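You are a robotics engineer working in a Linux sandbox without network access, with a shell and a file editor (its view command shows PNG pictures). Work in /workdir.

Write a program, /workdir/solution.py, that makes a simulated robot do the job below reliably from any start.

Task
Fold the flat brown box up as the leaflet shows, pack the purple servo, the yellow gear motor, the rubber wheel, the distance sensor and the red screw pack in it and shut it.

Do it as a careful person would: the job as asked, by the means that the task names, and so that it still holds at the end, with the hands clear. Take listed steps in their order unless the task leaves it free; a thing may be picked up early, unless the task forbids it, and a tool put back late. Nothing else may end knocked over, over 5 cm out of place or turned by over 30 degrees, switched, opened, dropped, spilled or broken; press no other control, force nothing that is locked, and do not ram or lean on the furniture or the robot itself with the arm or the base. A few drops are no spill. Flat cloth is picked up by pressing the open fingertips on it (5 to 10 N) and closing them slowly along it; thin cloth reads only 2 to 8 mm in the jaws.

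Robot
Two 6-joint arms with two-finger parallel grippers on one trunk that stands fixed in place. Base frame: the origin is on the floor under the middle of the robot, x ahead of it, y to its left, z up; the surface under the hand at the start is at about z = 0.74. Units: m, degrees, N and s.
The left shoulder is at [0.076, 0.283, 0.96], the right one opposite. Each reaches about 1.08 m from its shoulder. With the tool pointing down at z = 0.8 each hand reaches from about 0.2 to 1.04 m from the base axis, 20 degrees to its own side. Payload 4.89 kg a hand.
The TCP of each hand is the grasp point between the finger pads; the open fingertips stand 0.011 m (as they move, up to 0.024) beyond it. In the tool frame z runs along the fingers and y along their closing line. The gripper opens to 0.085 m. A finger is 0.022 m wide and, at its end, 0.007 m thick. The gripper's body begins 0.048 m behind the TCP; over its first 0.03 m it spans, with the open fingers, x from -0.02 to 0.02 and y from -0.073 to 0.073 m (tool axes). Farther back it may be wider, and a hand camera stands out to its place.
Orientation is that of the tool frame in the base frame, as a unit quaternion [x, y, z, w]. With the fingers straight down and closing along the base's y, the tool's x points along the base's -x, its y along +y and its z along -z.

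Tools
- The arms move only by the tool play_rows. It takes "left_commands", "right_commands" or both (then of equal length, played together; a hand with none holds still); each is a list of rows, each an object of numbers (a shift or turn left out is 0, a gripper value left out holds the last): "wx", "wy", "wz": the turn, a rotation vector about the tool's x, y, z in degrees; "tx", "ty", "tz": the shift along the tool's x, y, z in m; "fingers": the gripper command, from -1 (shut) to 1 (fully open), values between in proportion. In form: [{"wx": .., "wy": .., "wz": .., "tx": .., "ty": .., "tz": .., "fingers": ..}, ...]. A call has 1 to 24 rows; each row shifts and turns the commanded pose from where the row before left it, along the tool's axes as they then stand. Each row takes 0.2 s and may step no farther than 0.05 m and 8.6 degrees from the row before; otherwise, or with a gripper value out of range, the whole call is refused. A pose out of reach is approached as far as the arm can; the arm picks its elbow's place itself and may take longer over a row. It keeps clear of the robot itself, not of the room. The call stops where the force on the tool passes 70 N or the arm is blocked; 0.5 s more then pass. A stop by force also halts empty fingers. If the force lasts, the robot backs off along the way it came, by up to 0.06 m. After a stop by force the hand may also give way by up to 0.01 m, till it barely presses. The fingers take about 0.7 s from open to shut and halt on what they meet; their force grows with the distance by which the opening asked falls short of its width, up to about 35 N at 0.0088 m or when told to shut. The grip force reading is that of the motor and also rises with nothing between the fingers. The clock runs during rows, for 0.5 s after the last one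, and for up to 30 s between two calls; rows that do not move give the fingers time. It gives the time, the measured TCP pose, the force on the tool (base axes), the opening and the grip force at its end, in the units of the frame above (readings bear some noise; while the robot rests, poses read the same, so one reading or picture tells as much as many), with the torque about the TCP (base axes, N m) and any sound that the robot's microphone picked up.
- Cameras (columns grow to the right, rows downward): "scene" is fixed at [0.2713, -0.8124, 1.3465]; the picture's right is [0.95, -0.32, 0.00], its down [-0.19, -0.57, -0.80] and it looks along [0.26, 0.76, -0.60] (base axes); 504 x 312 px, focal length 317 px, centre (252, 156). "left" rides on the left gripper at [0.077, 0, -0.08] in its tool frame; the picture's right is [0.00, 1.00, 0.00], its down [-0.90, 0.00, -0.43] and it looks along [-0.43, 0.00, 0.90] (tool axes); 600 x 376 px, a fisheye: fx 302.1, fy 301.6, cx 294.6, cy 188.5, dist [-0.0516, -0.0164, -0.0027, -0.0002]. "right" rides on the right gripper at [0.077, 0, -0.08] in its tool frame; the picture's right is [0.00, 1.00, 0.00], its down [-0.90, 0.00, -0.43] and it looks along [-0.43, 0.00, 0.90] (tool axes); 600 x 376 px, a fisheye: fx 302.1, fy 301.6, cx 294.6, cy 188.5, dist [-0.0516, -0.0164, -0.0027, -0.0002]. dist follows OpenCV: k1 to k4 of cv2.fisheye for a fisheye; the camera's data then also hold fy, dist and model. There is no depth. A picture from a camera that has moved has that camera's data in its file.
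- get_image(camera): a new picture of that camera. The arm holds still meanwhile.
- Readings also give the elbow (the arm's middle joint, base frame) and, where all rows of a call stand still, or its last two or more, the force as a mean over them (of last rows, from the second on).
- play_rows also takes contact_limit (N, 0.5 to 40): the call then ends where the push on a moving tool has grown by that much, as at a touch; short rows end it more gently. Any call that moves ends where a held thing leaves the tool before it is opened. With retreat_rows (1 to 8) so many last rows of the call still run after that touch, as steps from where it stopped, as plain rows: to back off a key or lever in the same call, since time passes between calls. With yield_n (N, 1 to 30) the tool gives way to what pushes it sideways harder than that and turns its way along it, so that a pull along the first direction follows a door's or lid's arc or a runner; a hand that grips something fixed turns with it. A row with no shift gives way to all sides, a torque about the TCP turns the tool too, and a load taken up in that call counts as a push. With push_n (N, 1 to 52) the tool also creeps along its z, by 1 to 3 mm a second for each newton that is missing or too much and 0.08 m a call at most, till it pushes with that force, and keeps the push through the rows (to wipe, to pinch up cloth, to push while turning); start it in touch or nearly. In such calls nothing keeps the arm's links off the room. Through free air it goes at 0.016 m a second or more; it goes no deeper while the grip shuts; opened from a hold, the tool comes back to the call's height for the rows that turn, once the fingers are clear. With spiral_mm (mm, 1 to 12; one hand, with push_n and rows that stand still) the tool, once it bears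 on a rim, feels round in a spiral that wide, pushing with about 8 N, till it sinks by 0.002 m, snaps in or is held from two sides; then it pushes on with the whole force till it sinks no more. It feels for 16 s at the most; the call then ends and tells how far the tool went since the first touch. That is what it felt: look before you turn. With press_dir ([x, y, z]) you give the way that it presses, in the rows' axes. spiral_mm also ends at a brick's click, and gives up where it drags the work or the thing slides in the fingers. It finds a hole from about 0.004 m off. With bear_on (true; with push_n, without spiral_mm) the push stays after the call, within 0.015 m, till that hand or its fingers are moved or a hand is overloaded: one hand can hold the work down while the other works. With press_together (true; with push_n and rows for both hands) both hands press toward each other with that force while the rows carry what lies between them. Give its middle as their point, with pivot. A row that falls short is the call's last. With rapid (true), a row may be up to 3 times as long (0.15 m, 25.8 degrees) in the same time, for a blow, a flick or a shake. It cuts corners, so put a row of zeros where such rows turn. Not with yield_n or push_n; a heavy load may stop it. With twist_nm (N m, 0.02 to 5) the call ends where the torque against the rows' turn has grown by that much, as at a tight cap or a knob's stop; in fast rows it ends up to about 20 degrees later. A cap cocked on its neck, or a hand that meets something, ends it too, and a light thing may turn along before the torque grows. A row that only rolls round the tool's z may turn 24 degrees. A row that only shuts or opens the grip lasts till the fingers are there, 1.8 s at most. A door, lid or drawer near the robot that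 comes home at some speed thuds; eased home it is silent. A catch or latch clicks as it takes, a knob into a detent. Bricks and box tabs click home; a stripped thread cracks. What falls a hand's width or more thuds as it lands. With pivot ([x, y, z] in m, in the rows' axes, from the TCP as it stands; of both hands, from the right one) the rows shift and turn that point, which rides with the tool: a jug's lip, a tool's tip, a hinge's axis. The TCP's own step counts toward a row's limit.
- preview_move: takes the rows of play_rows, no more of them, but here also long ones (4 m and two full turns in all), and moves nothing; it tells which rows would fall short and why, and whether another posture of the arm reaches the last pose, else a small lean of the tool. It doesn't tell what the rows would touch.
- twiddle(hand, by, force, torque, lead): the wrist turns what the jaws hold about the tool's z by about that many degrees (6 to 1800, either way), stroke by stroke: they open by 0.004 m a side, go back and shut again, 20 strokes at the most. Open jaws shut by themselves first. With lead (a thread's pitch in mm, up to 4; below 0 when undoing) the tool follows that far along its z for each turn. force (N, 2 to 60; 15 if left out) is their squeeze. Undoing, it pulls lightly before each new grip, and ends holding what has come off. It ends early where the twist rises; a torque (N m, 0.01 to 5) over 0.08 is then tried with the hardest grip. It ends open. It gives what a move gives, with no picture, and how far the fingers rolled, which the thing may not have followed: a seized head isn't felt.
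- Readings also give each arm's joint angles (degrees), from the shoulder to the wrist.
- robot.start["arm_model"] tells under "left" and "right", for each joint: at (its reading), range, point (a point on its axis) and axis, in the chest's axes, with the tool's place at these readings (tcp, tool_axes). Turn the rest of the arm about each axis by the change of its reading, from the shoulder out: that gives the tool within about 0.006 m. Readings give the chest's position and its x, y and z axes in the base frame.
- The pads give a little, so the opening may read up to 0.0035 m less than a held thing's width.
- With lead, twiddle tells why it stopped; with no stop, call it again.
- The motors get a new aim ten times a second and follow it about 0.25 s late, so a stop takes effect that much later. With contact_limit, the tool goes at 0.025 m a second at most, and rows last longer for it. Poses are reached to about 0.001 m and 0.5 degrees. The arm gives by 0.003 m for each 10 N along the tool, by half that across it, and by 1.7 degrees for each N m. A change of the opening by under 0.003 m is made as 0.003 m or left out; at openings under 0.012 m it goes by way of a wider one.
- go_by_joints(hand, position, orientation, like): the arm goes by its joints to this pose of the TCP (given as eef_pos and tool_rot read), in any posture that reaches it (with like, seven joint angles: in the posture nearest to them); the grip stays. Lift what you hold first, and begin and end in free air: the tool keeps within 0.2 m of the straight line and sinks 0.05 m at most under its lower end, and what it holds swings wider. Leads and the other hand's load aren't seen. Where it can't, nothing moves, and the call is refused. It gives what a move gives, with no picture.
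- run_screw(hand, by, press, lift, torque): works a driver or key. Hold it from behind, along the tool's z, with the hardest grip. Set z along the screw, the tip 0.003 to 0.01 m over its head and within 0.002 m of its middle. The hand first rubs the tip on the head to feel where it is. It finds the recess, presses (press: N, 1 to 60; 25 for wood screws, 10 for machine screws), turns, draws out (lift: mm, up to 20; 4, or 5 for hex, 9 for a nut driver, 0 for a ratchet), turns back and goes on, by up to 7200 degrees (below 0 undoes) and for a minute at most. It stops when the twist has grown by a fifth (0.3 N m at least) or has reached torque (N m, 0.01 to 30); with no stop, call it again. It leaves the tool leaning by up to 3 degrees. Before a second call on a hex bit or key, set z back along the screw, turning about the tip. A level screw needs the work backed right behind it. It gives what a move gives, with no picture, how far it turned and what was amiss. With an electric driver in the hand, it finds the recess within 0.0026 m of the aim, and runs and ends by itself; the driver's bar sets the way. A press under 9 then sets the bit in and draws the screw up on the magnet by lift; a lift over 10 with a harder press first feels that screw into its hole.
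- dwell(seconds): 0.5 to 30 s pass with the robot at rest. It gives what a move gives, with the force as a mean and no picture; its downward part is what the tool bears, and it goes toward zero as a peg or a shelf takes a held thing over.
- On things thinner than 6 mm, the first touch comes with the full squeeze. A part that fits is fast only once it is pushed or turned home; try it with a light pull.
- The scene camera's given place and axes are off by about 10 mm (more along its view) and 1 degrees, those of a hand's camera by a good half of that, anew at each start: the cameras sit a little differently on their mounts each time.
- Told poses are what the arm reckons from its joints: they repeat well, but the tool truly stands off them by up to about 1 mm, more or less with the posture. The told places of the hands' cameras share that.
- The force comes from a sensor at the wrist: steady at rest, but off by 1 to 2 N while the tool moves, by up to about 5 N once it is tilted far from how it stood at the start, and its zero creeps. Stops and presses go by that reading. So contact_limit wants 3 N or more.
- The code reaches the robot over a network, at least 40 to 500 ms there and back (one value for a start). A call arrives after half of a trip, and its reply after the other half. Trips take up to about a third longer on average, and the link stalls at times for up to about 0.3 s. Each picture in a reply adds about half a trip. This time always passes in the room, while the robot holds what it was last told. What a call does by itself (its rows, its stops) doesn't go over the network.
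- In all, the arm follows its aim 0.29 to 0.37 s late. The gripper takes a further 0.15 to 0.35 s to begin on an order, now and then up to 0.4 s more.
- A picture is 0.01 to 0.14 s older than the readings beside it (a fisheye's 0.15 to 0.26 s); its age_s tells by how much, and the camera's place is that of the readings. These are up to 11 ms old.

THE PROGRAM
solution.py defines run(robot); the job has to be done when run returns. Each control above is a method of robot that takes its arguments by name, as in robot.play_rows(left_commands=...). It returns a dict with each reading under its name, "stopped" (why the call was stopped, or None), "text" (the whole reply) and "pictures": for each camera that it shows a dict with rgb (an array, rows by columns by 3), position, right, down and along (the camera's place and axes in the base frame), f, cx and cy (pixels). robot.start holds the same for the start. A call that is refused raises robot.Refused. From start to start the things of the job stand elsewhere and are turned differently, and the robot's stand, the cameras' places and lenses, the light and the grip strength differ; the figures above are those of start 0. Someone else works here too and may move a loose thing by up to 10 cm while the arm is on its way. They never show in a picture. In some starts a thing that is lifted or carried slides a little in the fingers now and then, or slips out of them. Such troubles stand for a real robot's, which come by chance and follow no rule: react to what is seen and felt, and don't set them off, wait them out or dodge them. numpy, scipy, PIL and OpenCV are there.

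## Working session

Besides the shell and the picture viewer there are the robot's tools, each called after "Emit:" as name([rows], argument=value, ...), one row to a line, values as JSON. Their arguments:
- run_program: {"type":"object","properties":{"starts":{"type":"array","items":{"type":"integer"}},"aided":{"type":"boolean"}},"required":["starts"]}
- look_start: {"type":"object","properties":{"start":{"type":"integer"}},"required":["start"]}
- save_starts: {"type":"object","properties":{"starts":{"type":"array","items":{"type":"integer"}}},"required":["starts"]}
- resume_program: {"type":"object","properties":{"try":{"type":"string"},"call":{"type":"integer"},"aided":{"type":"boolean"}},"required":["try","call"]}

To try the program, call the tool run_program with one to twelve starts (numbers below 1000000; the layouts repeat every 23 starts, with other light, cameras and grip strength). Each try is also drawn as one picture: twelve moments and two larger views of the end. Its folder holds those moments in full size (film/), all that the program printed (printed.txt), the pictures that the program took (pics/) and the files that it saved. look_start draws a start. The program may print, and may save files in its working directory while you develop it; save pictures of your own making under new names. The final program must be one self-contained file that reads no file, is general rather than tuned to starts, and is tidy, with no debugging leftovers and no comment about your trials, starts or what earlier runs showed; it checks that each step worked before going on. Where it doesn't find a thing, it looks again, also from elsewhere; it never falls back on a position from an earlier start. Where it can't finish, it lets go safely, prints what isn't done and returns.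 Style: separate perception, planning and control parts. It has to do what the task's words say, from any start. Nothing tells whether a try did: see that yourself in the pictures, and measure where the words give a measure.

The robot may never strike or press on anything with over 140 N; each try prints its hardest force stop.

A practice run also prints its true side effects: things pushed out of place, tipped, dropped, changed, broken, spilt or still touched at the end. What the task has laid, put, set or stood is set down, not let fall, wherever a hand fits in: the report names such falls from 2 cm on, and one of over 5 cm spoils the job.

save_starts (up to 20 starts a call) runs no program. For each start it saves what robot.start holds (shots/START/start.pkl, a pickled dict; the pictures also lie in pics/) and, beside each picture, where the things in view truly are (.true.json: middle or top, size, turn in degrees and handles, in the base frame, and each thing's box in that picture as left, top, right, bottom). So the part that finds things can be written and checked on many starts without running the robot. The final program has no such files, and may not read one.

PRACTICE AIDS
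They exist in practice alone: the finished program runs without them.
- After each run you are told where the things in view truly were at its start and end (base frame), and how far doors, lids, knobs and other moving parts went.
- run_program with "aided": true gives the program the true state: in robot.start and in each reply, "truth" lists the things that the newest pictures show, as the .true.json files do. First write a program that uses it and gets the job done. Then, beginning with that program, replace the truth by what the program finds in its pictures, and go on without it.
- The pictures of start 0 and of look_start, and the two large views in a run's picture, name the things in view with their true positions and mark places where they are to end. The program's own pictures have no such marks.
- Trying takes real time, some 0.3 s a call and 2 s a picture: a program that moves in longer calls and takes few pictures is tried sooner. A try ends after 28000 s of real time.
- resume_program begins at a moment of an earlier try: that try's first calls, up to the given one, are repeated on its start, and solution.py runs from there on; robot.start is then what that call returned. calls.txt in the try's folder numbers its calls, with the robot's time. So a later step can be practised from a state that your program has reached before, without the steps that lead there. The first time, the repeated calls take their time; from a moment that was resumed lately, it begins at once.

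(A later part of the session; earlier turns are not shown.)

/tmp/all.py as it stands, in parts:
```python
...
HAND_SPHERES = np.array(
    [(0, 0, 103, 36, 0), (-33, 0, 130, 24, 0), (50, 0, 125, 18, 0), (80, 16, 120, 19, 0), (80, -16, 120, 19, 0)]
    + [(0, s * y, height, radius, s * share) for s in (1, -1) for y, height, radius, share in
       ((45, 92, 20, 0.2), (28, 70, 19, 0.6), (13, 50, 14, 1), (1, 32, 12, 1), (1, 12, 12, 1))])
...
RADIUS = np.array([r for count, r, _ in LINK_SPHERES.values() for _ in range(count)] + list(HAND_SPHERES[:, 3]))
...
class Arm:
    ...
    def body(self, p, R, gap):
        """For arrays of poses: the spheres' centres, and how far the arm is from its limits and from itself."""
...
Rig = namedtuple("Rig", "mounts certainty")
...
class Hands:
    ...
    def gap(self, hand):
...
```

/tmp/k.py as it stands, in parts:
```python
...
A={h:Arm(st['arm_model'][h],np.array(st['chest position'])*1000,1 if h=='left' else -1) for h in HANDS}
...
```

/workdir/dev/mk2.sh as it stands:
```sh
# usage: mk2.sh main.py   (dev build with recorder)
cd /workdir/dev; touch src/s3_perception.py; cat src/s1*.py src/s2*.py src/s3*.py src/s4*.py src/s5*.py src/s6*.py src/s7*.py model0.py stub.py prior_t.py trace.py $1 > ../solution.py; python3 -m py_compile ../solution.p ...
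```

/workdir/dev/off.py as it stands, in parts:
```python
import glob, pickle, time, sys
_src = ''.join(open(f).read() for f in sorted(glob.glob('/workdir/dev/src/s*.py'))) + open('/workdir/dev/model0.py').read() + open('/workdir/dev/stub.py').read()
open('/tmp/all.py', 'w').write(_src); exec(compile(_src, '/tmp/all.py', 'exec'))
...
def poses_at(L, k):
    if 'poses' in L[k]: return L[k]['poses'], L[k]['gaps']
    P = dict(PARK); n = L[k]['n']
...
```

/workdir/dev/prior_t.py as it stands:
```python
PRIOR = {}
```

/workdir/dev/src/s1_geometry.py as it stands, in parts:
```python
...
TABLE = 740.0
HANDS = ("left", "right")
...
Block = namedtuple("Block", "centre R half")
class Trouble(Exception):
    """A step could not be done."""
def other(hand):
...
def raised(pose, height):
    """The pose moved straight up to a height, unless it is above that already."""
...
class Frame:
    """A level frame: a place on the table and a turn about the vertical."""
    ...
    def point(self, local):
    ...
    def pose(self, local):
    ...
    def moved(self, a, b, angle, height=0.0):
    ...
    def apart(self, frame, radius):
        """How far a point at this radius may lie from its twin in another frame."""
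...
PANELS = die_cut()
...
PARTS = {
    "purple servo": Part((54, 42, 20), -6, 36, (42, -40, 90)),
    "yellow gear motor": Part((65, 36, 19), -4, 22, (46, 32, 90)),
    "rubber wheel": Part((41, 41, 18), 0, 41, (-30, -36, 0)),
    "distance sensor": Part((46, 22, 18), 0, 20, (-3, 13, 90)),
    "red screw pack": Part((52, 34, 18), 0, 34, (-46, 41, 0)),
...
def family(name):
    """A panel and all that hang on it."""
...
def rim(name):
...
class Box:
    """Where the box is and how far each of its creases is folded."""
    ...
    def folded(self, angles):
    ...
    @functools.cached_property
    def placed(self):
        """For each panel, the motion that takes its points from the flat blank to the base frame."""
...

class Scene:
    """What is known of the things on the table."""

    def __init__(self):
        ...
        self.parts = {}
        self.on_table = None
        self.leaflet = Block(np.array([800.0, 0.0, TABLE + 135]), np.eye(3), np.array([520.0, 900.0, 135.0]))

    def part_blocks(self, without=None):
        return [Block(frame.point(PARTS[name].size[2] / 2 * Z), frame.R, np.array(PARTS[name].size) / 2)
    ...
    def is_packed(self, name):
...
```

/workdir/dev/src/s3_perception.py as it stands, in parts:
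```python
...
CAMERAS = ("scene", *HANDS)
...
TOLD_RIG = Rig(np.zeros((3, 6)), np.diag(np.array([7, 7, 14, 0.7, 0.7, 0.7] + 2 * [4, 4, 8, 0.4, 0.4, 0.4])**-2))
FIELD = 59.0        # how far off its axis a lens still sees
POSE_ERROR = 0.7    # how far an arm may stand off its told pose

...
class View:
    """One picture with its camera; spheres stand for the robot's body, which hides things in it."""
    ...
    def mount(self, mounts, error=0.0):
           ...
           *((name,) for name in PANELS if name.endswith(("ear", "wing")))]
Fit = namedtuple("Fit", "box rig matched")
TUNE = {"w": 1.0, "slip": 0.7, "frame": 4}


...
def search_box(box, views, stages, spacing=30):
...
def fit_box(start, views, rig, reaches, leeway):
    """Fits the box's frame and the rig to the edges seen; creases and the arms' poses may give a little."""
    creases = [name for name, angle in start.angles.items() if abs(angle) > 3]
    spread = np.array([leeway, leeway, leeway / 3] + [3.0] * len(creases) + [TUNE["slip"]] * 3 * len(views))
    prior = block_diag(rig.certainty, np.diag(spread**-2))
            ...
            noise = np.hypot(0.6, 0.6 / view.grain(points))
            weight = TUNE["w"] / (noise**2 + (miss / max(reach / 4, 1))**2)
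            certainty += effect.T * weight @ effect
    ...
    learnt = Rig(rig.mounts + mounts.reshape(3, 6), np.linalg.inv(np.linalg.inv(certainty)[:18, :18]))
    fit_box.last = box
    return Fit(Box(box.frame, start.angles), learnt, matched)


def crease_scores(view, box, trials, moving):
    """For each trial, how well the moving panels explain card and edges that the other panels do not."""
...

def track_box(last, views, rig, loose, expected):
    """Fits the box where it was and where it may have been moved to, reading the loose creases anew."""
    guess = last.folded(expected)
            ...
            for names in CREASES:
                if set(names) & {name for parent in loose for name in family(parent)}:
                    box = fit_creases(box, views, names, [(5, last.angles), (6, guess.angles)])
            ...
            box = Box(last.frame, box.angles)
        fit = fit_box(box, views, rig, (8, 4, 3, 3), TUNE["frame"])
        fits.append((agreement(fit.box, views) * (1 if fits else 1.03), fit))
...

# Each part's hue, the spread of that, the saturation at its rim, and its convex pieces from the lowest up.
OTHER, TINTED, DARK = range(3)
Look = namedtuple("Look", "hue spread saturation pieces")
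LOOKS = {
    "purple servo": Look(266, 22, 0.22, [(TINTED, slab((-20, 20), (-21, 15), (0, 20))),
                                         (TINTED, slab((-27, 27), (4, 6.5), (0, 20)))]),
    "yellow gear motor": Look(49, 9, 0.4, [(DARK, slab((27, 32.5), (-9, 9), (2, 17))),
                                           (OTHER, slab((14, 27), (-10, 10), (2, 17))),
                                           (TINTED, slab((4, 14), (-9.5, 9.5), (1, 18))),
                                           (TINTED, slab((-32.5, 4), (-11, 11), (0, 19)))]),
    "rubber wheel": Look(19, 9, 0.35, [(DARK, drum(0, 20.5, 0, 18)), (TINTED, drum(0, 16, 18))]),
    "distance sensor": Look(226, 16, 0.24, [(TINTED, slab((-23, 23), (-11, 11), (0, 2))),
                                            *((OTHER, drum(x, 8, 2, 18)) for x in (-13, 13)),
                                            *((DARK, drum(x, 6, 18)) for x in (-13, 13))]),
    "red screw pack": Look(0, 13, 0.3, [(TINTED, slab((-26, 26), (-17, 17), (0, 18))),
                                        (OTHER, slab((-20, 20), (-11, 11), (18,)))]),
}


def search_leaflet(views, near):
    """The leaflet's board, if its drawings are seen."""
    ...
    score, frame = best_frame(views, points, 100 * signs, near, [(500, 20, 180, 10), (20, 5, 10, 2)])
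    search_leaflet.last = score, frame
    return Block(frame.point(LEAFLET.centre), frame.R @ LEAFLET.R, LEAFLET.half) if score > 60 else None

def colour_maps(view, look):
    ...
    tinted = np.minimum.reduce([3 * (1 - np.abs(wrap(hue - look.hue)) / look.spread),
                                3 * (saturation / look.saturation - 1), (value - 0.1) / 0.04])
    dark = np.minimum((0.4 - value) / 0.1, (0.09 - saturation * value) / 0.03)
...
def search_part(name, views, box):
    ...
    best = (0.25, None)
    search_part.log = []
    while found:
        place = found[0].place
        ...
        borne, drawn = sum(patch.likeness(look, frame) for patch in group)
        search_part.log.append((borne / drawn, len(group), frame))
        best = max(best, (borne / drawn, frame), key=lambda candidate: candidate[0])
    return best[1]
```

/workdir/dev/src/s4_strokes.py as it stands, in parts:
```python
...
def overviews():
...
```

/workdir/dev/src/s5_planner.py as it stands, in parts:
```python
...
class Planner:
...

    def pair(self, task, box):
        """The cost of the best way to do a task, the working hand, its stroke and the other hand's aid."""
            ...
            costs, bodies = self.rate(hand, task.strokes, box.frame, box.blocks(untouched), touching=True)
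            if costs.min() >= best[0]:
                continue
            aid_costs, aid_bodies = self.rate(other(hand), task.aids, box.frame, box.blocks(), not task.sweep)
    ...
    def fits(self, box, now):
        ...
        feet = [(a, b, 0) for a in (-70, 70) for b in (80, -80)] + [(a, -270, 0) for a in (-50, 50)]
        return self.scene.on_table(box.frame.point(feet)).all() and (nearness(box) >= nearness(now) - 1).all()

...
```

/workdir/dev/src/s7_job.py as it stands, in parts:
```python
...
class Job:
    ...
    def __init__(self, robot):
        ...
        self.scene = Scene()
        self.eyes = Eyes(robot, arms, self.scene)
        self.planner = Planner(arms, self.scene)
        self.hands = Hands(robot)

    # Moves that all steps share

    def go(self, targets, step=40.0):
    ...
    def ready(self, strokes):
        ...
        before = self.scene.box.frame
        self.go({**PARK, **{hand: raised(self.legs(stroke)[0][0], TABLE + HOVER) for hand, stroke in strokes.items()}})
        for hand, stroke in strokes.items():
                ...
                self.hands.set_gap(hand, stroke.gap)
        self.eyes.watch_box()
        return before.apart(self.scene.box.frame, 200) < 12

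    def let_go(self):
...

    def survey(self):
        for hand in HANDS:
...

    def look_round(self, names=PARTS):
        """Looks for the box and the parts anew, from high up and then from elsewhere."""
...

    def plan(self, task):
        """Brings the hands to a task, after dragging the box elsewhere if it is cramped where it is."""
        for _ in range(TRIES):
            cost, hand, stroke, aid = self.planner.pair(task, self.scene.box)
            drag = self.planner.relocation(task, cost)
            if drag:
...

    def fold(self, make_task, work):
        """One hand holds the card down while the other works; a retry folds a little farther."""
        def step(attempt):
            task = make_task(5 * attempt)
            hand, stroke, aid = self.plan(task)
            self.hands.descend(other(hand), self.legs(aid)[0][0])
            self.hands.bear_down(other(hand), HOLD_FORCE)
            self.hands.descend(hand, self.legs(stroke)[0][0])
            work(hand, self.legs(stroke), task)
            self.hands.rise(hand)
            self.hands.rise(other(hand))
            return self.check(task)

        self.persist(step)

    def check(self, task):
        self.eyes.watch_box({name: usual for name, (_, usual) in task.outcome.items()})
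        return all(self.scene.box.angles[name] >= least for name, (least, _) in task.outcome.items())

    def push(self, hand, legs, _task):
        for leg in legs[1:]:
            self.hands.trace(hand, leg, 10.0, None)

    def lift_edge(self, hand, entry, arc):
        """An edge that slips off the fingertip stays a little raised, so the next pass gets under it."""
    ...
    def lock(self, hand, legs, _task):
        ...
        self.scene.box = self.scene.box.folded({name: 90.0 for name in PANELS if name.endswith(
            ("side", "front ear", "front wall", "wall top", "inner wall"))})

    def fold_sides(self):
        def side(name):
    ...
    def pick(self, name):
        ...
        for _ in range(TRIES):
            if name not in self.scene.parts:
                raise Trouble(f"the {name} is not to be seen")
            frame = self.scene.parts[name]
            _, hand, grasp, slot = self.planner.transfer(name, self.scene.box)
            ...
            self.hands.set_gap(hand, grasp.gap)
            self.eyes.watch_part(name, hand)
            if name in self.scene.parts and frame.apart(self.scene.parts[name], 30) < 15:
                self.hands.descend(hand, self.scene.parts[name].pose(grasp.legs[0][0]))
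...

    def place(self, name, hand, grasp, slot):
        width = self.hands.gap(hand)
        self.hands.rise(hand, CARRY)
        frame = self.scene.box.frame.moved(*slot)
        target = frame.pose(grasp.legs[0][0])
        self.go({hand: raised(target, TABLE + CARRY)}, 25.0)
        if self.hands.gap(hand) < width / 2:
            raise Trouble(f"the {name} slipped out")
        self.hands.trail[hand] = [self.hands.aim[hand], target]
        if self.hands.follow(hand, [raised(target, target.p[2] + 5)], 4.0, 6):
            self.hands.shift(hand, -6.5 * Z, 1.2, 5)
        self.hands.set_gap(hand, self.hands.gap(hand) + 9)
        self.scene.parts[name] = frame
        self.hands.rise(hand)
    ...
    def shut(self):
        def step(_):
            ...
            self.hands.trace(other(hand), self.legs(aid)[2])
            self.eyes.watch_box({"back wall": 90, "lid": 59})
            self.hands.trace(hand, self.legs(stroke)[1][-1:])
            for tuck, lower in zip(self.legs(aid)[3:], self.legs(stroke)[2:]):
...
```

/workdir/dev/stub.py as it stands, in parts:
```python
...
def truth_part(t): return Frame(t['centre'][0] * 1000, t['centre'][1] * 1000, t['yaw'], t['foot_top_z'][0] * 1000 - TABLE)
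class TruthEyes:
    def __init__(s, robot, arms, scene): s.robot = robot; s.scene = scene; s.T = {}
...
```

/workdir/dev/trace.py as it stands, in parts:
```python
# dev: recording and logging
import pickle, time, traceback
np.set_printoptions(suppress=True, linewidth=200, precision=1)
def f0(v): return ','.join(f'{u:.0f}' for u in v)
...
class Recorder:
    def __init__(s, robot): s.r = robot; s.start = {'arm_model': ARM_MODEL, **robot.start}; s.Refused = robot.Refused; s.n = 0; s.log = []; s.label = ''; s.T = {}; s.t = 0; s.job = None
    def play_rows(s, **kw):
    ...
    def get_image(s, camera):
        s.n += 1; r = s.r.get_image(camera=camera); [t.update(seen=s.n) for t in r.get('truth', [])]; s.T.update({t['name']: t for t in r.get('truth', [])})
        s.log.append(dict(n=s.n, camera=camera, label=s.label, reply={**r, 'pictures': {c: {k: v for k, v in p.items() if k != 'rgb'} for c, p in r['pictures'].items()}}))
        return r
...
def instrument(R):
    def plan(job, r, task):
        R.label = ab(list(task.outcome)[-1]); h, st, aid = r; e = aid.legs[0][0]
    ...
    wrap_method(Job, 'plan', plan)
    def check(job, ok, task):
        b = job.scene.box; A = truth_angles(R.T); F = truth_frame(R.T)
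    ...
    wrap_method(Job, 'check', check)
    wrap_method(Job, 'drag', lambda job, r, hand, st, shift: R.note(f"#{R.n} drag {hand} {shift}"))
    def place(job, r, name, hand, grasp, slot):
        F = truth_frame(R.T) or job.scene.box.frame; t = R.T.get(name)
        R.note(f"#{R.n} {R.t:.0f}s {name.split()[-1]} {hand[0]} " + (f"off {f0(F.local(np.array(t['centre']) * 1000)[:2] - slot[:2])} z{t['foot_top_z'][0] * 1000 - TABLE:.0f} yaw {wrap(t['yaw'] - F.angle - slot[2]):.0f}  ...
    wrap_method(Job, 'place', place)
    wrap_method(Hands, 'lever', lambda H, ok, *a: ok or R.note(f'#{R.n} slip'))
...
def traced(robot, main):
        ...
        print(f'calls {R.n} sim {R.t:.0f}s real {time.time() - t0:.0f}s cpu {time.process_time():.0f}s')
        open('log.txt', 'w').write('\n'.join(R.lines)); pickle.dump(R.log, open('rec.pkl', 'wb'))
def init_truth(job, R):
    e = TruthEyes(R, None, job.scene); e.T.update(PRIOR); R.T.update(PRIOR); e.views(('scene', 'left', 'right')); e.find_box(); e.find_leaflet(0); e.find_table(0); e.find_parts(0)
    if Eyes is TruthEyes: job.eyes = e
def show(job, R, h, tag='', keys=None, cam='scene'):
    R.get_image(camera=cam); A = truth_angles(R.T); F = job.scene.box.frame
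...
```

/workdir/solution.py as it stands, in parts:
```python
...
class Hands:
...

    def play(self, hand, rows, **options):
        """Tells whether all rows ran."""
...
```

View /tmp/m.png

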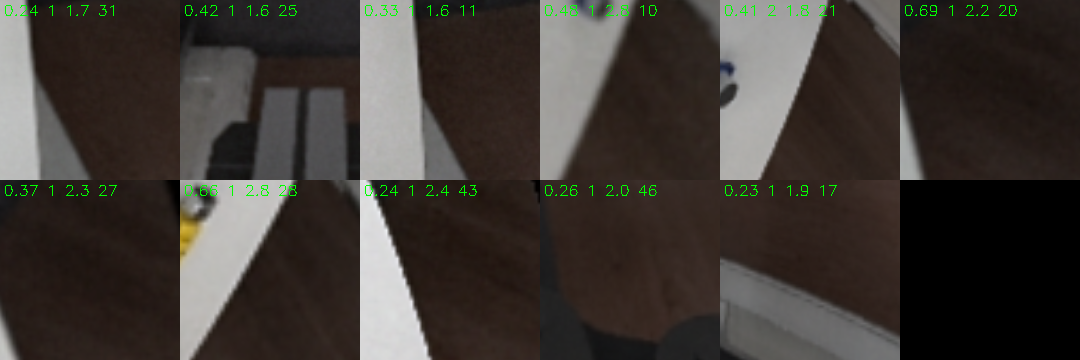

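```bash
cd /workdir/dev && export OMP_NUM_THREADS=1 && python3 - <<'EOF'
p='src/s3_perception.py'; s=open(p).read()
s=s.replace('''# Each part's hue, the spread of that, the saturation at its rim, and its convex pieces from the lowest up.''','''# Each part's hue, the spread of that, its least saturation and value, and its convex pieces from the lowest up.''')
s=s.replace('"hue spread saturation pieces"','"hue spread saturation value pieces"')
i=s.index('LOOKS = {'); j=s.index('def search_leaflet')
s=s[:i]+'''LOOKS = {
    "purple servo": Look(266, 22, 0.22, 0.1, [
        (TINTED, slab((-20, 20), (-21, 15), (0, 20))), (TINTED, slab((-27, 27), (4, 6.5), (0, 20)))]),
    "yellow gear motor": Look(49, 9, 0.4, 0.2, [
        (DARK, slab((27, 32.5), (-9, 9), (2, 17))), (OTHER, slab((14, 27), (-10, 10), (2, 17))),
        (TINTED, slab((4, 14), (-9.5, 9.5), (1, 18))), (TINTED, slab((-32.5, 4), (-11, 11), (0, 19)))]),
    "rubber wheel": Look(19, 9, 0.35, 0.36, [(DARK, drum(0, 20.5, 0, 18)), (TINTED, drum(0, 16, 18))]),
    "distance sensor": Look(226, 16, 0.24, 0.1, [
        (TINTED, slab((-23, 23), (-11, 11), (0, 2))),
        *((OTHER, drum(x, 8, 2, 18)) for x in (-13, 13)), *((DARK, drum(x, 6, 18)) for x in (-13, 13))]),
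    "red screw pack": Look(0, 13, 0.3, 0.2, [
        (TINTED, slab((-26, 26), (-17, 17), (0, 18))), (OTHER, slab((-20, 20), (-11, 11), (18,)))]),
}


'''+s[j:]
s=s.replace('(value - 0.1) / 0.04])','(value - look.value) / 0.04])')
open(p,'w').write(s)
EOF
(timeout 550 python3 t12.py 0123 > /tmp/a.txt & timeout 550 python3 t12.py 4567 > /tmp/b.txt; wait); cat /tmp/a.txt /tmp/b.txt
```

```text
42 ser 1.0,0.2,-1.0 q0.64 | mot 1.1,1.0,-1.0 q0.53 | whe -1.3,0.8,0.0 q0.48 | sen -1.0,-1.7,0.5 q0.54 | pac -1.0,-0.6,0.0 q0.58 1.7s
   on ser -1.6,0.3,-1.0 q0.65 | mot -0.5,-1.5,-1.0 q0.77 | whe -2.0,-0.0,0.0 q0.75 | sen -1.2,-1.8,-1.0 q0.77 | pac -1.4,-1.3,0.0 q0.81
   in ser -3.2,-0.9,1.0 q0.62 | mot -2.5,-1.7,-0.5 q0.89 | whe -0.7,0.8,0.0 q0.81 | sen -1.8,-0.6,-0.5 q0.54 | pac -1.4,0.0,-0.5 q0.87
32 ser -0.2,-0.0,0.0 q0.63 | mot -1.0,-1.8,-1.0 q0.67 | whe -0.8,-0.7,0.0 q0.51 | sen -1.6,-0.1,1.5 q0.27 | pac 2.0,0.6,-0.5 q0.70 1.6s
   on ser 0.1,2.5,0.0 q0.70 | mot -0.4,-0.5,-1.0 q0.82 | whe -1.8,0.4,0.0 q0.76 | sen -2.8,1.3,0.0 q0.86 | pac 1.9,2.3,-0.5 q0.83
   in ser -1.8,-0.7,-0.5 q0.63 | mot 1.1,-1.1,0.0 q0.87 | whe 2.1,1.4,0.0 q0.80 | sen -0.8,-0.5,0.0 q0.74 | pac 2.3,1.1,0.0 q0.89
40 ser 0.3,-0.6,0.0 q0.49 | mot 0.7,-1.8,-6.5 q0.52 | whe 0.2,-1.2,0.0 q0.54 | sen 0.5,0.4,0.0 q0.57 | pac -0.2,-0.3,0.0 q0.69 1.5s
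   on ser -2.1,-1.0,0.0 q0.63 | mot 0.1,-1.6,-0.5 q0.79 | whe -0.8,-1.5,0.0 q0.78 | sen 0.5,0.5,0.0 q0.81 | pac 0.6,-2.8,0.0 q0.84
   in ser -2.0,-1.5,0.0 q0.63 | mot -0.5,-0.5,-1.0 q0.86 | whe -1.2,-1.5,0.0 q0.81 | sen 1.2,1.1,0.0 q0.73 | pac -1.0,-1.8,0.0 q0.86
35 ser 0.6,0.2,0.0 q0.68 | mot -0.4,-2.3,-0.5 q0.60 | whe 1.0,-0.5,0.0 q0.55 | sen 1.4,-1.1,-0.5 q0.42 | pac -1.0,1.9,-0.5 q0.58 1.6s
   on ser -2.9,-1.5,0.0 q0.68 | mot -1.2,-0.3,1.0 q0.77 | whe 0.6,-0.1,0.0 q0.78 | sen -1.9,-1.8,-0.5 q0.62 | pac -0.2,1.3,-0.5 q0.87
   in ser -1.4,0.0,-2.0 q0.64 | mot -1.1,-0.2,-0.5 q0.87 | whe -0.0,-0.1,0.0 q0.80 | sen -6.0,0.9,-2.0 q0.53 | pac -0.2,-0.7,-0.5 q0.84
29 ser -0.3,-0.7,-2.0 q0.66 | mot 1.8,0.9,-0.5 q0.60 | whe -0.7,1.1,0.0 q0.59 | sen 1.4,1.4,0.0 q0.64 | pac -0.0,1.8,0.5 q0.74 1.5s
   on ser -3.2,-1.0,-2.0 q0.56 | mot -2.6,0.2,-0.5 q0.73 | whe -0.3,1.8,0.0 q0.76 | sen -2.5,-0.2,0.0 q0.64 | pac -0.2,1.8,0.5 q0.86
   in ser -2.2,-0.2,-2.0 q0.58 | mot -1.2,1.1,-0.5 q0.82 | whe 1.2,-0.2,0.0 q0.78 | sen -1.9,0.9,-0.5 q0.62 | pac 1.4,0.7,0.5 q0.88
25 ser 0.3,-1.0,1.0 q0.66 | mot -1.2,0.4,-1.0 q0.49 | whe -1.7,-0.7,0.0 q0.63 | sen 2.8,-0.1,0.5 q0.40 | pac -2.8,-1.3,0.0 q0.59 1.5s
41 ser -1.2,-0.2,0.0 q0.57 | mot -0.4,0.8,0.0 q0.65 | whe -0.4,0.7,0.0 q0.56 | sen -0.3,1.9,-0.5 q0.35 | pac -0.1,-1.2,0.0 q0.69 1.3s
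27 ser -1.6,0.4,0.5 q0.62 | mot 3.1,3.0,3.0 q0.49 | whe -3.4,0.4,0.0 q0.56 | sen 0.7,3.9,1.0 q0.36 | pac -3.2,1.6,1.5 q0.64 1.3s
```

```bash
cd /workdir/dev; ls ../runs | tail -12; cat m_truth.py m_x.py | head -30; cat ../runs/054_start35/printed.txt | head -70
```

```text
052_start0
053_start25
053_start27
053_start32
053_start40
053_start41
053_start42
054_start29
054_start32
054_start35
054_start40
054_start42
Eyes = TruthEyes
def run(robot): traced(robot, lambda job, R: job.run())
Eyes = TruthEyes
def main(job, R):
    init_truth(job, R); H = job.hands
    global TRIES; TRIES = 2
    old = Hands.trace
    def tr(self, hand, poses, *a, **k):
        old(self, hand, poses, *a, **k); R.get_image(camera='left'); R.get_image(camera='right'); show(job, R, hand, hand[0], 'bw l f')
    Hands.trace = tr
    job.persist = lambda step: step(0)
    job.shut()
def run(robot): traced(robot, main)
#60 97s fs=81 @438,-156,-14.5
#83 136s ns=82 @439,-157,-14.2
#101 174s ffe=73 @440,-157,-14.4
#119 209s nfe=74 @440,-158,-14.0
#137 244s fbe=55 @441,-158,-14.0
#156 282s nbe=52 @442,-159,-13.9
#171 slip
#185 337s fw=8 wt=64 @443,-159,-13.7
#208 378s fw=47 @443,-159,-13.9
#227 TROUBLE the left hand is blocked
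  256 l 4r 0.1,65.5,52.0 F 1,3,-1 g52.0 stopped in row 4 (le stopped in row 4 (left hand): the held thing left the tool; the comman
#270 493s fw=90 @444,-160,-13.7
#289 533s fbe=88 @445,-160,-13.6
#307 569s nbe=88 @446,-160,-13.7
#330 612s fw=91 @446,-161,-13.4
#345 drag left (25, 40, 0)
#370 698s nw=87 @483,-128,-13.3
#393 740s f=52 @483,-128,-13.3
#412 778s l=17 @485,-129,-13.4
#432 817s bw=35 l=28 @486,-129,-13.0
#447 857s servo r off 3,-0 z3 yaw 0 tilt 0
  458 l 7r 46.0,28.9,12.3 F -0,0,2 g22.0 stopped in row 7 (l stopped in row 7 (left hand): the force on the tool changed by as much
#461 888s motor l off 1,1 z3 yaw 0 tilt 0
#475 917s wheel l off 1,-0 z3 yaw 0 tilt 0
  489 r 7r -3.9,12.9,12.3 F 0,-0,-0 g15.2 stopped in row 7 ( stopped in row 7 (right hand): the force on the tool changed by as muc
#492 963s sensor r off -1,1 z3 yaw 0 tilt 0
  504 l 7r -45.9,40.3,13.4 F 1,-0,1 g34.0 stopped in row 6 ( stopped in row 6 (left hand): the force on the tool changed by as much
#507 998s pack l off 3,-1 z3 yaw 0 tilt 0
#536 1055s bw=90 l=90 @489,-117,-12.0
The box is folded, packed and shut.
calls 539 sim 1065s real 1127s cpu 45s
```

```bash
cd /workdir/dev && cp -r src src_v7 && python3 - <<'EOF'
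p='src/s3_perception.py'; s=open(p).read()
s=s.replace('TUNE = {"w": 1.0, "slip": 0.7, "frame": 4}\n','').replace('TUNE["slip"]','POSE_ERROR').replace('TUNE["w"] /','1 /').replace('TUNE["frame"]','4')
s=s.replace('    fit_box.last = box\n','').replace('    search_leaflet.last = score, frame\n','')
s=s.replace('    search_part.log = []\n','').replace('        search_part.log.append((borne / drawn, len(group), frame))\n','')
s=s.replace('''def crease_scores(view''','''def search_blank(views):
    """The flat blank anywhere on the table; it covers much the same ground either way round, so both are fitted."""
    stages = [(480, 40, 180, 15), (40, 10, 15, 5), (9, 3, 4, 1)]
    frame = search_box(Box(Frame(600, -100, 0)), views, stages).frame
    fits = [fit_box(Box(start), views, TOLD_RIG, WIDE_FIT, 50) for start in (frame, frame.moved(0, -150, 180))]
    return max(fits, key=lambda fit: fit.matched)


def crease_scores(view''')
s=s.replace('''Fit = namedtuple("Fit", "box rig matched")
''','''Fit = namedtuple("Fit", "box rig matched")
WIDE_FIT = (30, 20, 12, 8, 5, 4, 3, 3)
''')
s=s.replace('''def track_box(last, views, rig, loose, expected):
    """Fits the box where it was and where it may have been moved to, reading the loose creases anew."""''','''def track_box(last, views, rig, expected):
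    """Fits the box where it was and where it may have been moved to; creases that were worked on are read anew."""''')
s=s.replace('{name for parent in loose for name in family(parent)}','{name for parent in expected for name in family(parent)}')
s=s.rstrip('\n')+'''


# ------------------------------------------- perception: keeping up the scene

BEFORE_OWN_CAMERA = np.concatenate([np.zeros(len(RADIUS) - len(HAND_SPHERES), bool), HAND_SPHERES[:, 2] < 100])


class Eyes:
    """Takes pictures and keeps the scene up to date with them."""

    def __init__(self, robot, arms, hands, scene):
        self.robot, self.arms, self.hands, self.scene = robot, arms, hands, scene
        self.rig = TOLD_RIG
        self.expected = {}

    def views(self, cameras):
        centres = np.array([self.arms[hand].body(*self.hands.pose(hand), self.hands.gap(hand))[0] for hand in HANDS])
        views = []
        for camera in cameras:
            own = np.array([[hand == camera] for hand in HANDS])
            shown, radii = ~own | BEFORE_OWN_CAMERA, RADIUS + np.where(own, 2, 10)
            picture = self.robot.get_image(camera=camera)["pictures"][camera]
            views.append(View(picture, camera, self.rig, centres[shown], radii[shown]))
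        return views

    def find_all(self, views):
        """Looks for the flat blank, the leaflet and the parts; tells whether all were found."""
        fit = search_blank(views)
        if fit.matched < 150:
            return False
        self.calibrate(views, fit.box)
        leaflet = search_leaflet(views, fit.box.frame.moved(200, 0, 0))
        self.scene.leaflet = leaflet or self.scene.leaflet
        return self.find_parts(views) == set(PARTS) and leaflet is not None

    def calibrate(self, views, blank):
        """Learns from the flat blank how the cameras sit."""
        self.scene.box, self.rig, _ = fit_box(blank, views, TOLD_RIG, WIDE_FIT, 50)

    def expect(self, angles):
        """Names the creases that are to be read at the next look, with their likely angles."""
        self.expected = angles

    def find_box(self, views):
        self.scene.box, self.rig, _ = track_box(self.scene.box, views, self.rig, self.expected)
        self.expected = {}
        for view in views:
            view.mount(self.rig.mounts)

    def watch_box(self):
        """Tells how far the box is from where it was."""
        before = self.scene.box.frame
        self.find_box(self.views(CAMERAS))
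        return before.apart(self.scene.box.frame, 200)

    def find_parts(self, views, names=PARTS):
        """Tells which parts have a known place; those in the box keep theirs while its walls hide them."""
        for name in names:
            frame = search_part(name, views, self.scene.box)
            if frame:
                self.scene.parts[name] = frame
            elif not self.scene.is_packed(name):
                self.scene.parts.pop(name, None)
        return set(self.scene.parts)

    def watch_part(self, name, hand):
        self.scene.parts.pop(name, None)
        return name in self.find_parts(self.views([hand]), [name])


'''
open(p,'w').write(s)

p='src/s1_geometry.py'; s=open(p).read()
s=s.replace('''        self.on_table = None
''','''        self.table = None
''')
s=s.replace('''    def part_blocks(self, without=None):''','''    def mark_table(self):
        """The table reaches at least as far as the things that lie on it."""
        points = [self.box.points(name, rim(name)) for name in PANELS] + [[part.origin] for part in self.parts.values()]
        self.table = cv2.convexHull(np.float32(np.concatenate(points)[:, :2]))

    def on_table(self, points):
        return all(cv2.pointPolygonTest(self.table, (x, y), False) >= 0 for x, y, _ in points)

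    def part_blocks(self, without=None):''')
open(p,'w').write(s)

p='src/s5_planner.py'; s=open(p).read()
s=s.replace("self.scene.on_table(box.frame.point(feet)).all() and","self.scene.on_table(box.frame.point(feet)) and")
open(p,'w').write(s)
EOF
grep -n "leaflet" src/s5_planner.py src/s1_geometry.py
```

```text
src/s5_planner.py:42:        leaflet = (distance_to([self.scene.leaflet], centres) - RADIUS).min(-1) - 6
src/s5_planner.py:43:        return centres, np.minimum.reduce([room, 3 * table, 3 * card, leaflet])
src/s5_planner.py:98:                             min(distance_to([self.scene.leaflet], outline).min(), 20)])
src/s1_geometry.py:242:        self.leaflet = Block(np.array([800.0, 0.0, TABLE + 135]), np.eye(3), np.array([520.0, 900.0, 135.0]))
```

```bash
cd /workdir/dev && python3 - <<'EOF'
def sub(p, pairs):
    s=open(p).read()
    for a,b in pairs:
        assert a in s, (p, a)
        s=s.replace(a,b)
    open(p,'w').write(s)
sub('src/s1_geometry.py', [
('''        self.leaflet = Block(np.array([800.0, 0.0, TABLE + 135]), np.eye(3), np.array([520.0, 900.0, 135.0]))
''','''        self.obstacles = [UNSEEN]
'''),
('''class Scene:
''','''# Until the standing leaflet has been looked for, it may be anywhere in here.
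UNSEEN = Block(np.array([800.0, 0.0, TABLE + 135]), np.eye(3), np.array([520.0, 900.0, 135.0]))


class Scene:
'''),
('''        points = [self.box.points(name, rim(name)) for name in PANELS] + [[part.origin] for part in self.parts.values()]
        self.table = cv2.convexHull(np.float32(np.concatenate(points)[:, :2]))
''','''        points = [point for name in PANELS for point in self.box.points(name, rim(name))]
        points += [block.centre for block in self.part_blocks() + self.obstacles]
        self.table = cv2.convexHull(np.float32(points)[:, :2])
''')])
sub('src/s5_planner.py', [('[self.scene.leaflet]','self.scene.obstacles'),
('''    def pair(self, task, box):''','''    def pair(self, task, box, shunned=None):'''),
('''            if costs.min() >= best[0]:
''','''            costs += 6 * (hand == shunned)
            if costs.min() >= best[0]:
''')])
sub('src/s3_perception.py', [
('''        leaflet = search_leaflet(views, fit.box.frame.moved(200, 0, 0))
        self.scene.leaflet = leaflet or self.scene.leaflet
        return self.find_parts(views) == set(PARTS) and leaflet is not None
''','''        self.leaflets = search_leaflet(views, fit.box.frame.moved(200, 0, 0))
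        return self.find_parts(views) == set(PARTS) and bool(self.leaflets)
'''),
])
EOF
sed -n '/def calibrate/,/def expect/p' src/s3_perception.py
```

```text
    def calibrate(self, views, blank):
        """Learns from the flat blank how the cameras sit."""
        self.scene.box, self.rig, _ = fit_box(blank, views, TOLD_RIG, WIDE_FIT, 50)

    def expect(self, angles):
```

```bash
cd /workdir/dev && cat > ed.py <<'EOF'
def sub(p, pairs):
    s=open(p).read()
    for a,b in pairs:
        assert s.count(a) >= 1, (p, a)
        s=s.replace(a,b)
    open(p,'w').write(s)
def cut(p, start, end, new):
    s=open(p).read(); i=s.index(start); j=s.index(end, i) if end else len(s)
    open(p,'w').write(s[:i]+new+s[j:])
S1,S2,S3,S4,S5,S6,S7=['/workdir/dev/src/'+n for n in ('s1_geometry.py','s2_arm.py','s3_perception.py','s4_strokes.py','s5_planner.py','s6_control.py','s7_job.py')]
EOF
python3 - <<'EOF'
from ed import *
cut(S1,'# Until the standing','class Scene','')
sub(S1,[('[UNSEEN]','[]')])
cut(S3,'    def find_all','    def find_parts','''    def find_all(self, views):
        """Looks for the flat blank, the leaflet and the parts; tells whether all were found."""
        fit = search_blank(views)
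        if fit.matched < 150:
            return False
        self.calibrate(views, fit.box)
        self.scene.obstacles = search_leaflet(views, fit.box.frame.moved(200, 0, 0))
        return self.find_parts(views) == set(PARTS) and bool(self.scene.obstacles)

    def calibrate(self, views, blank):
        """Learns from the flat blank how the cameras sit."""
        self.scene.box, self.rig, _ = fit_box(blank, views, TOLD_RIG, WIDE_FIT, 50)

    def expect(self, angles):
        """Names the creases that are to be read at the next look, with their likely angles."""
        self.expected = angles

    def find_box(self, views):
        """Tells how far the box is from where it was."""
        before = self.scene.box
        self.scene.box, self.rig, _ = track_box(before, views, self.rig, self.expected)
        self.expected = {}
        for view in views:
            view.mount(self.rig.mounts)
        return before.frame.apart(self.scene.box.frame, 200)

    def watch_box(self):
        return self.find_box(self.views(CAMERAS))

''')
sub(S3,[('''    return Block(frame.point(LEAFLET.centre), frame.R @ LEAFLET.R, LEAFLET.half) if score > 60 else None''',
'''    return [Block(frame.point(LEAFLET.centre), frame.R @ LEAFLET.R, LEAFLET.half)] if score > 60 else []''')])
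sub(S7,[('''        self.eyes = Eyes(robot, arms, self.scene)
        self.planner = Planner(arms, self.scene)
        self.hands = Hands(robot)
''','''        self.hands = Hands(robot)
        self.eyes = Eyes(robot, arms, self.hands, self.scene)
        self.planner = Planner(arms, self.scene)
'''),
('''        before = self.scene.box.frame
        self.go({**PARK''','''        self.go({**PARK'''),
('''        self.eyes.watch_box()
        return before.apart(self.scene.box.frame, 200) < 12
''','''        return self.eyes.watch_box() < 12
'''),
('''    def plan(self, task):''','''    def plan(self, task, shunned=None):'''),
('self.planner.pair(task, self.scene.box)\n            drag','self.planner.pair(task, self.scene.box, shunned)\n            drag'),
])
cut(S7,'    def survey','    def look_round','''    def overview(self):
        views = self.eyes.views(["scene"])
        for poses in overviews():
            views += self.look_from(poses)
            if self.eyes.find_all(views):
                break
        if self.scene.box is None:
            raise Trouble("the flat box is not to be seen")
        return views

    def survey(self):
        """Finds the things and calibrates the cameras on the blank, which must keep its place meanwhile."""
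        for hand in HANDS:
            self.hands.travel(hand, [raised(self.hands.aim[hand], TABLE + 330)])
            self.hands.set_gap(hand, 0)
        for _ in range(TRIES):
            views = self.overview() + self.look_from(self.planner.close_views())
            self.go(PARK)
            last = self.eyes.views(CAMERAS)
            if self.eyes.find_box(last) < 15:
                self.eyes.calibrate(views + last, self.scene.box)
                self.eyes.find_parts(views + last)
                self.scene.mark_table()
                return
        raise Trouble("the box does not stay in place")

''')
cut(S7,'    def fold(self','    def push','''    def fold(self, make_task, work):
        """One hand holds the card down while the other works. Retries fold farther, and then swap the hands."""
        workers = []

        def step(attempt):
            task = make_task(5 * attempt)
            hand, stroke, aid = self.plan(task, workers[0] if len(workers) == 2 else None)
            workers.append(hand)
            self.hands.descend(other(hand), self.legs(aid)[0][0])
            self.hands.bear_down(other(hand), HOLD_FORCE)
            self.eyes.expect({name: usual for name, (_, usual) in task.outcome.items()})
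            self.hands.descend(hand, self.legs(stroke)[0][0])
            work(hand, self.legs(stroke), task)
            self.hands.rise(hand)
            self.hands.rise(other(hand))
            return self.check(task, 3 * attempt)

        self.persist(step)

    def check(self, task, slack):
        self.eyes.watch_box()
        return all(self.scene.box.angles[name] >= least - slack for name, (least, _) in task.outcome.items())

''')
sub(S7,[('''            ("side", "front ear", "front wall", "wall top", "inner wall"))})
''','''            ("side", "front ear", "front wall", "wall top", "inner wall"))})
        self.eyes.expect({})
'''),
('''            if name not in self.scene.parts:
                raise Trouble(f"the {name} is not to be seen")
            frame''','''            if name not in self.scene.parts:
                raise Trouble(f"the {name} is not to be seen")
            frame'''),
('''            self.eyes.watch_part(name, hand)
            if name in self.scene.parts and frame.apart(self.scene.parts[name], 30) < 15:''',
'''            if self.eyes.watch_part(name, hand) and frame.apart(self.scene.parts[name], 30) < 15:'''),
('''            self.eyes.watch_box({"back wall": 90, "lid": 59})
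''','''            self.scene.box = self.scene.box.folded({"back wall": 90.0, "lid": 59.0})
            self.eyes.watch_box()
            self.eyes.expect({"back wall": 90, "lid": 90})
'''),
('''            return self.check(task)

        self.persist(step)

    def run''','''            return self.check(task, 0)

        self.persist(step)

    def run'''),
])
cut(S7,'    def place','        self.hands.trail[hand] = [self.hands.aim','''    def place(self, name, hand, grasp, slot):
        width = self.hands.gap(hand)
        self.hands.rise(hand, CARRY)
        for _ in range(TRIES):
            self.go({hand: raised(self.scene.box.frame.moved(*slot).pose(grasp.legs[0][0]), TABLE + CARRY)}, 25.0)
            if self.hands.gap(hand) < width / 2:
                raise Trouble(f"the {name} slipped out")
            if self.eyes.watch_box() < 12:
                break
        frame = self.scene.box.frame.moved(*slot)
        target = frame.pose(grasp.legs[0][0])
        self.hands.travel(hand, [raised(target, TABLE + CARRY)])
''')
EOF
sed -n '/# Packing/,$p' src/s7_job.py | head -90
```

```text
    # Packing

    def pick(self, name):
        """Takes a part; tells the hand, the grasp and where in the box the part is to go."""
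        for _ in range(TRIES):
            if name not in self.scene.parts:
                raise Trouble(f"the {name} is not to be seen")
            frame = self.scene.parts[name]
            _, hand, grasp, slot = self.planner.transfer(name, self.scene.box)
            if hand is None:
                raise Trouble(f"no hand has room to take the {name}")
            self.go({**PARK, hand: raised(frame.pose(grasp.legs[0][0]), TABLE + HOVER)})
            self.hands.set_gap(hand, grasp.gap)
            if self.eyes.watch_part(name, hand) and frame.apart(self.scene.parts[name], 30) < 15:
                self.hands.descend(hand, self.scene.parts[name].pose(grasp.legs[0][0]))
                if self.hands.set_gap(hand, 0) < 8:
                    raise Trouble(f"the {name} is not in the jaws")
                del self.scene.parts[name]
                return hand, grasp, slot
        raise Trouble(f"the {name} does not stay in place")

    def place(self, name, hand, grasp, slot):
        width = self.hands.gap(hand)
        self.hands.rise(hand, CARRY)
        for _ in range(TRIES):
            self.go({hand: raised(self.scene.box.frame.moved(*slot).pose(grasp.legs[0][0]), TABLE + CARRY)}, 25.0)
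            if self.hands.gap(hand) < width / 2:
                raise Trouble(f"the {name} slipped out")
            if self.eyes.watch_box() < 12:
                break
        frame = self.scene.box.frame.moved(*slot)
        target = frame.pose(grasp.legs[0][0])
        self.hands.travel(hand, [raised(target, TABLE + CARRY)])
        self.hands.trail[hand] = [self.hands.aim[hand], target]
        if self.hands.follow(hand, [raised(target, target.p[2] + 5)], 4.0, 6):
            self.hands.shift(hand, -6.5 * Z, 1.2, 5)
        self.hands.set_gap(hand, self.hands.gap(hand) + 9)
        self.scene.parts[name] = frame
        self.hands.rise(hand)
        self.eyes.watch_part(name, hand)

    def pack(self, name):
        def step(_):
            if not self.scene.is_packed(name):
                self.place(name, *self.pick(name))
            return self.scene.is_packed(name)

        self.persist(step)

    # Shutting

    def shut(self):
        def step(_):
            task = shut_task()
            hand, stroke, aid = self.plan(task)
            for mover, legs in ((other(hand), self.legs(aid)), (hand, self.legs(stroke))):
                self.hands.descend(mover, legs[0][0])
                self.hands.trace(mover, legs[1], limit=25)
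            self.hands.trace(other(hand), self.legs(aid)[2])
            self.scene.box = self.scene.box.folded({"back wall": 90.0, "lid": 59.0})
            self.eyes.watch_box()
            self.eyes.expect({"back wall": 90, "lid": 90})
            self.hands.trace(hand, self.legs(stroke)[1][-1:])
            for tuck, lower in zip(self.legs(aid)[3:], self.legs(stroke)[2:]):
                self.hands.trace(other(hand), tuck, 5.0, 25)
                self.hands.trace(hand, lower, 3.0, 25)
            self.hands.shift(hand, 15 * Z, 4.0)
            for mover in HANDS:
                self.hands.rise(mover, 2 * HOVER)
            self.scene.box = self.scene.box.folded({"flap": 90.0})
            return self.check(task, 0)

        self.persist(step)

    def run(self):
        steps = [("find the things", self.survey), ("fold the sides", self.fold_sides),
                 ("turn the ears in", self.turn_ears_in), ("lock the front wall", self.fold_front),
                 ("fold the wings, the flap and the back wall", self.fold_back),
                 *((f"pack the {name}", functools.partial(self.pack, name)) for name in PARTS),
                 ("shut the lid", self.shut)]
        for done, (_, step) in enumerate(steps):
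            try:
                step()
            except Trouble as trouble:
                print(f"Not done, as {trouble}: " + "; ".join(label for label, _ in steps[done:]))
                break
        else:
            print("The box is folded, packed and shut.")
        try:
            self.let_go()
```

```bash
cd /workdir/dev && python3 - <<'EOF'
from ed import *
cut(S7,'    def place','    def pack','''    def lower(self, hand, target):
        """Brings a part down till it bears, and lets go of it unless it stands on something else."""
        self.hands.travel(hand, [raised(target, TABLE + CARRY)])
        if self.hands.follow(hand, [raised(target, target.p[2] + 5)], 4.0, 6):
            self.hands.shift(hand, -6.5 * Z, 1.2, 5)
        if self.hands.pose(hand).p[2] > target.p[2] + 13:
            self.hands.rise(hand, CARRY)
            raise Trouble("something is in the way")
        self.hands.set_gap(hand, self.hands.gap(hand) + 9)
        self.hands.rise(hand)

    def carry(self, hand, target):
        self.go({hand: raised(target, TABLE + CARRY)}, 25.0)
        if self.hands.gap(hand) < 8:
            raise Trouble("the part slipped out of the jaws")

    def place(self, name, hand, grasp, slot):
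        """Sets a part into the box; if that cannot be done, it goes back to where it was taken."""
        def target():
            return self.scene.box.frame.moved(*slot).pose(grasp.legs[0][0])

        source = self.hands.aim[hand]
        try:
            self.hands.rise(hand, CARRY)
            for _ in range(TRIES):
                self.carry(hand, target())
                if self.eyes.watch_box() < 12:
                    break
            self.lower(hand, target())
        except Trouble:
            if self.hands.gap(hand) > 8 and self.hands.grips(hand):
                self.carry(hand, source)
                self.lower(hand, source)
            raise
        if not self.eyes.watch_part(name, hand):
            raise Trouble(f"the {name} is not seen in the box")

''')
sub(S7,[('if self.hands.gap(hand) > 8 and self.hands.grips(hand):','if self.hands.holds(hand):'),
('''        if self.hands.gap(hand) < 8:
            raise Trouble("the part slipped''','''        if not self.hands.holds(hand):
            raise Trouble("the part slipped'''),
('''                if self.hands.set_gap(hand, 0) < 8:
''','''                self.hands.set_gap(hand, 0)
                if not self.hands.holds(hand):
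''')])
sub(S6,[('''    def play(self''','''    def holds(self, hand):
        return self.gap(hand) > 8 and self.reading[hand + "_grasp_force"] > 8

    def play(self''')])
cut('stub.py','class TruthEyes',None,'')
cut('trace.py','def init_truth','def show','''def snapshot(job):
    s = job.scene; fr = lambda F: (*F.origin[:2], F.angle, F.origin[2] - TABLE)
    return dict(frame=fr(s.box.frame), angles=dict(s.box.angles), parts={n: fr(F) for n, F in s.parts.items()}, obstacles=[tuple(b) for b in s.obstacles], table=s.table, rig=tuple(job.eyes.rig))
def restore(job, d):
    s = job.scene; s.box = Box(Frame(*d['frame']), d['angles']); s.parts = {n: Frame(*f) for n, f in d['parts'].items()}; s.obstacles = [Block(*b) for b in d['obstacles']]; s.table = d['table']; job.eyes.rig = Rig(*d['rig'])
def perr(n, F, t):
    G = truth_part(t); a = wrap(F.angle - G.angle); return [*G.local(F.origin)[:2], 0 if 'wheel' in n else (a + 90) % 180 - 90 if n[0] in 'dr' else a]
def berr(job, R):
    F = truth_frame(R.T); b = job.scene.box
    return f" e{f1([*F.local(b.frame.origin)[:2], wrap(b.frame.angle - F.angle)])}" if F else ''
''')
cut('trace.py','    def check(job','    wrap_method(Job, \'drag\'','''    def check(job, ok, task, slack):
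        b = job.scene.box; A = truth_angles(R.T); R.states[R.n] = snapshot(job)
        R.note(f"#{R.n} {R.t:.0f}s {'' if ok else 'BAD '}" + ' '.join(f"{ab(n)}={b.angles[n]:.0f}" + (f"/{A[n]:.0f}" if n in A else '') for n in task.outcome) + berr(job, R), LOUD or not ok)
    wrap_method(Job, 'check', check)
    def survey(job, r):
        s = job.scene; R.states[R.n] = snapshot(job); t = R.T.get('box leaflet')
        R.note(f"#{R.n} {R.t:.0f}s @{f0(s.box.frame.origin[:2])},{wrap(s.box.frame.angle):.0f}{berr(job, R)} leaf " + (f0(s.obstacles[0].centre - (leaflet_block(truth_part(t)).centre if t else 0)) if s.obstacles else 'NONE') + ('' if t else ' notruth') + ' ' + ' '.join(n.split()[-1][:3] + ' ' + ('NONE' if n not in s.parts else f0(perr(n, s.parts[n], R.T[n])) if n in R.T else '') for n in PARTS))
    wrap_method(Job, 'survey', survey)
    wrap_method(Eyes, 'find_all', lambda e, ok, v: ok or R.note(f'#{R.n} not all: box {bool(e.scene.box)} leaf {len(e.scene.obstacles)} parts {len(e.scene.parts)}'))
    def find_box(e, d, v):
        F = truth_frame(R.T); bad = F and F.apart(e.scene.box.frame, 150) > 5
        R.note(f'#{R.n} box moved {d:.0f}{berr(R.job, R)}', d > 12 or bool(bad))
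    wrap_method(Eyes, 'find_box', find_box)
    def watch_part(e, ok, n, h):
        E = perr(n, e.scene.parts[n], R.T[n]) if ok and n in R.T else [0]
        R.note(f'#{R.n} see {n} ' + (f1(E) if ok else 'NONE'), not ok or np.abs(E).max() > 5)
    wrap_method(Eyes, 'watch_part', watch_part)
''')
sub('trace.py',[("def plan(job, r, task):","def plan(job, r, task, shunned=None):"),("s.label = ''; s.T = {}","s.label = ''; s.states = {}; s.T = {}"),
("label=s.label, reply","label=s.label, poses={h: tuple(s.job.hands.pose(h)) for h in HANDS}, gaps={h: s.job.hands.gap(h) for h in HANDS}, reply"),
("pickle.dump(R.log, open('rec.pkl', 'wb'))","pickle.dump(R.log, open('rec.pkl', 'wb')); pickle.dump(R.states, open('states.pkl', 'wb'))"),
("t = R.T.get(name)\n","t = R.T.get(name); R.states[R.n] = snapshot(job)\n"),
("if t else ''))\n    wrap_method(Job, 'place'","if t else f0(F.local(job.scene.parts[name].origin)[:2] - slot[:2])), LOUD)\n    wrap_method(Job, 'place'"),
("import pickle, time, traceback","import pickle, time, traceback\nLOUD = True")])
sub('mk2.sh',[(' prior_t.py','')])
sub('off.py',[("if 'poses' in L[k]: return L[k]['poses']","if 'poses' in L[k]: return {h: Pose(*p) for h, p in L[k]['poses'].items()}")])
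open('m_all.py','w').write('def run(robot): traced(robot, lambda job, R: job.run())\n')
open('m_sur.py','w').write('def run(robot): traced(robot, lambda job, R: job.survey())\n')
EOF
sh mk2.sh m_sur.py; python3 -m pyflakes ../solution.py 2>&1 | head; grep -n "grasp_force" -r ../runs/054_start35/*.txt | head -3; grep -E "^  (44[0-7]) " ../runs/054_start35/log.txt | cut -c1-200
```

```text
python3.13: No module named pyflakes
  440 r 1r -56.9,269.9,7.4 F -1,0,-1 g36.5 
  441 r 4r -57.1,269.7,79.6 F -0,-1,-2 g36.5 
  442 r 17r 41.9,-33.7,80.4 F -1,-0,-1 g36.5 
  443 r 18r 42.1,-34.2,15.8 F -1,-1,-2 g36.0 
  444 r 7r 42.4,-33.8,10.4 F -1,-1,2 g36.0 
  445 r 1r 42.5,-33.8,10.5 F -0,-0,-1 g44.7 
  446 r 6r 41.6,-34.0,129.8 F -1,-0,-1 g45.2 
```

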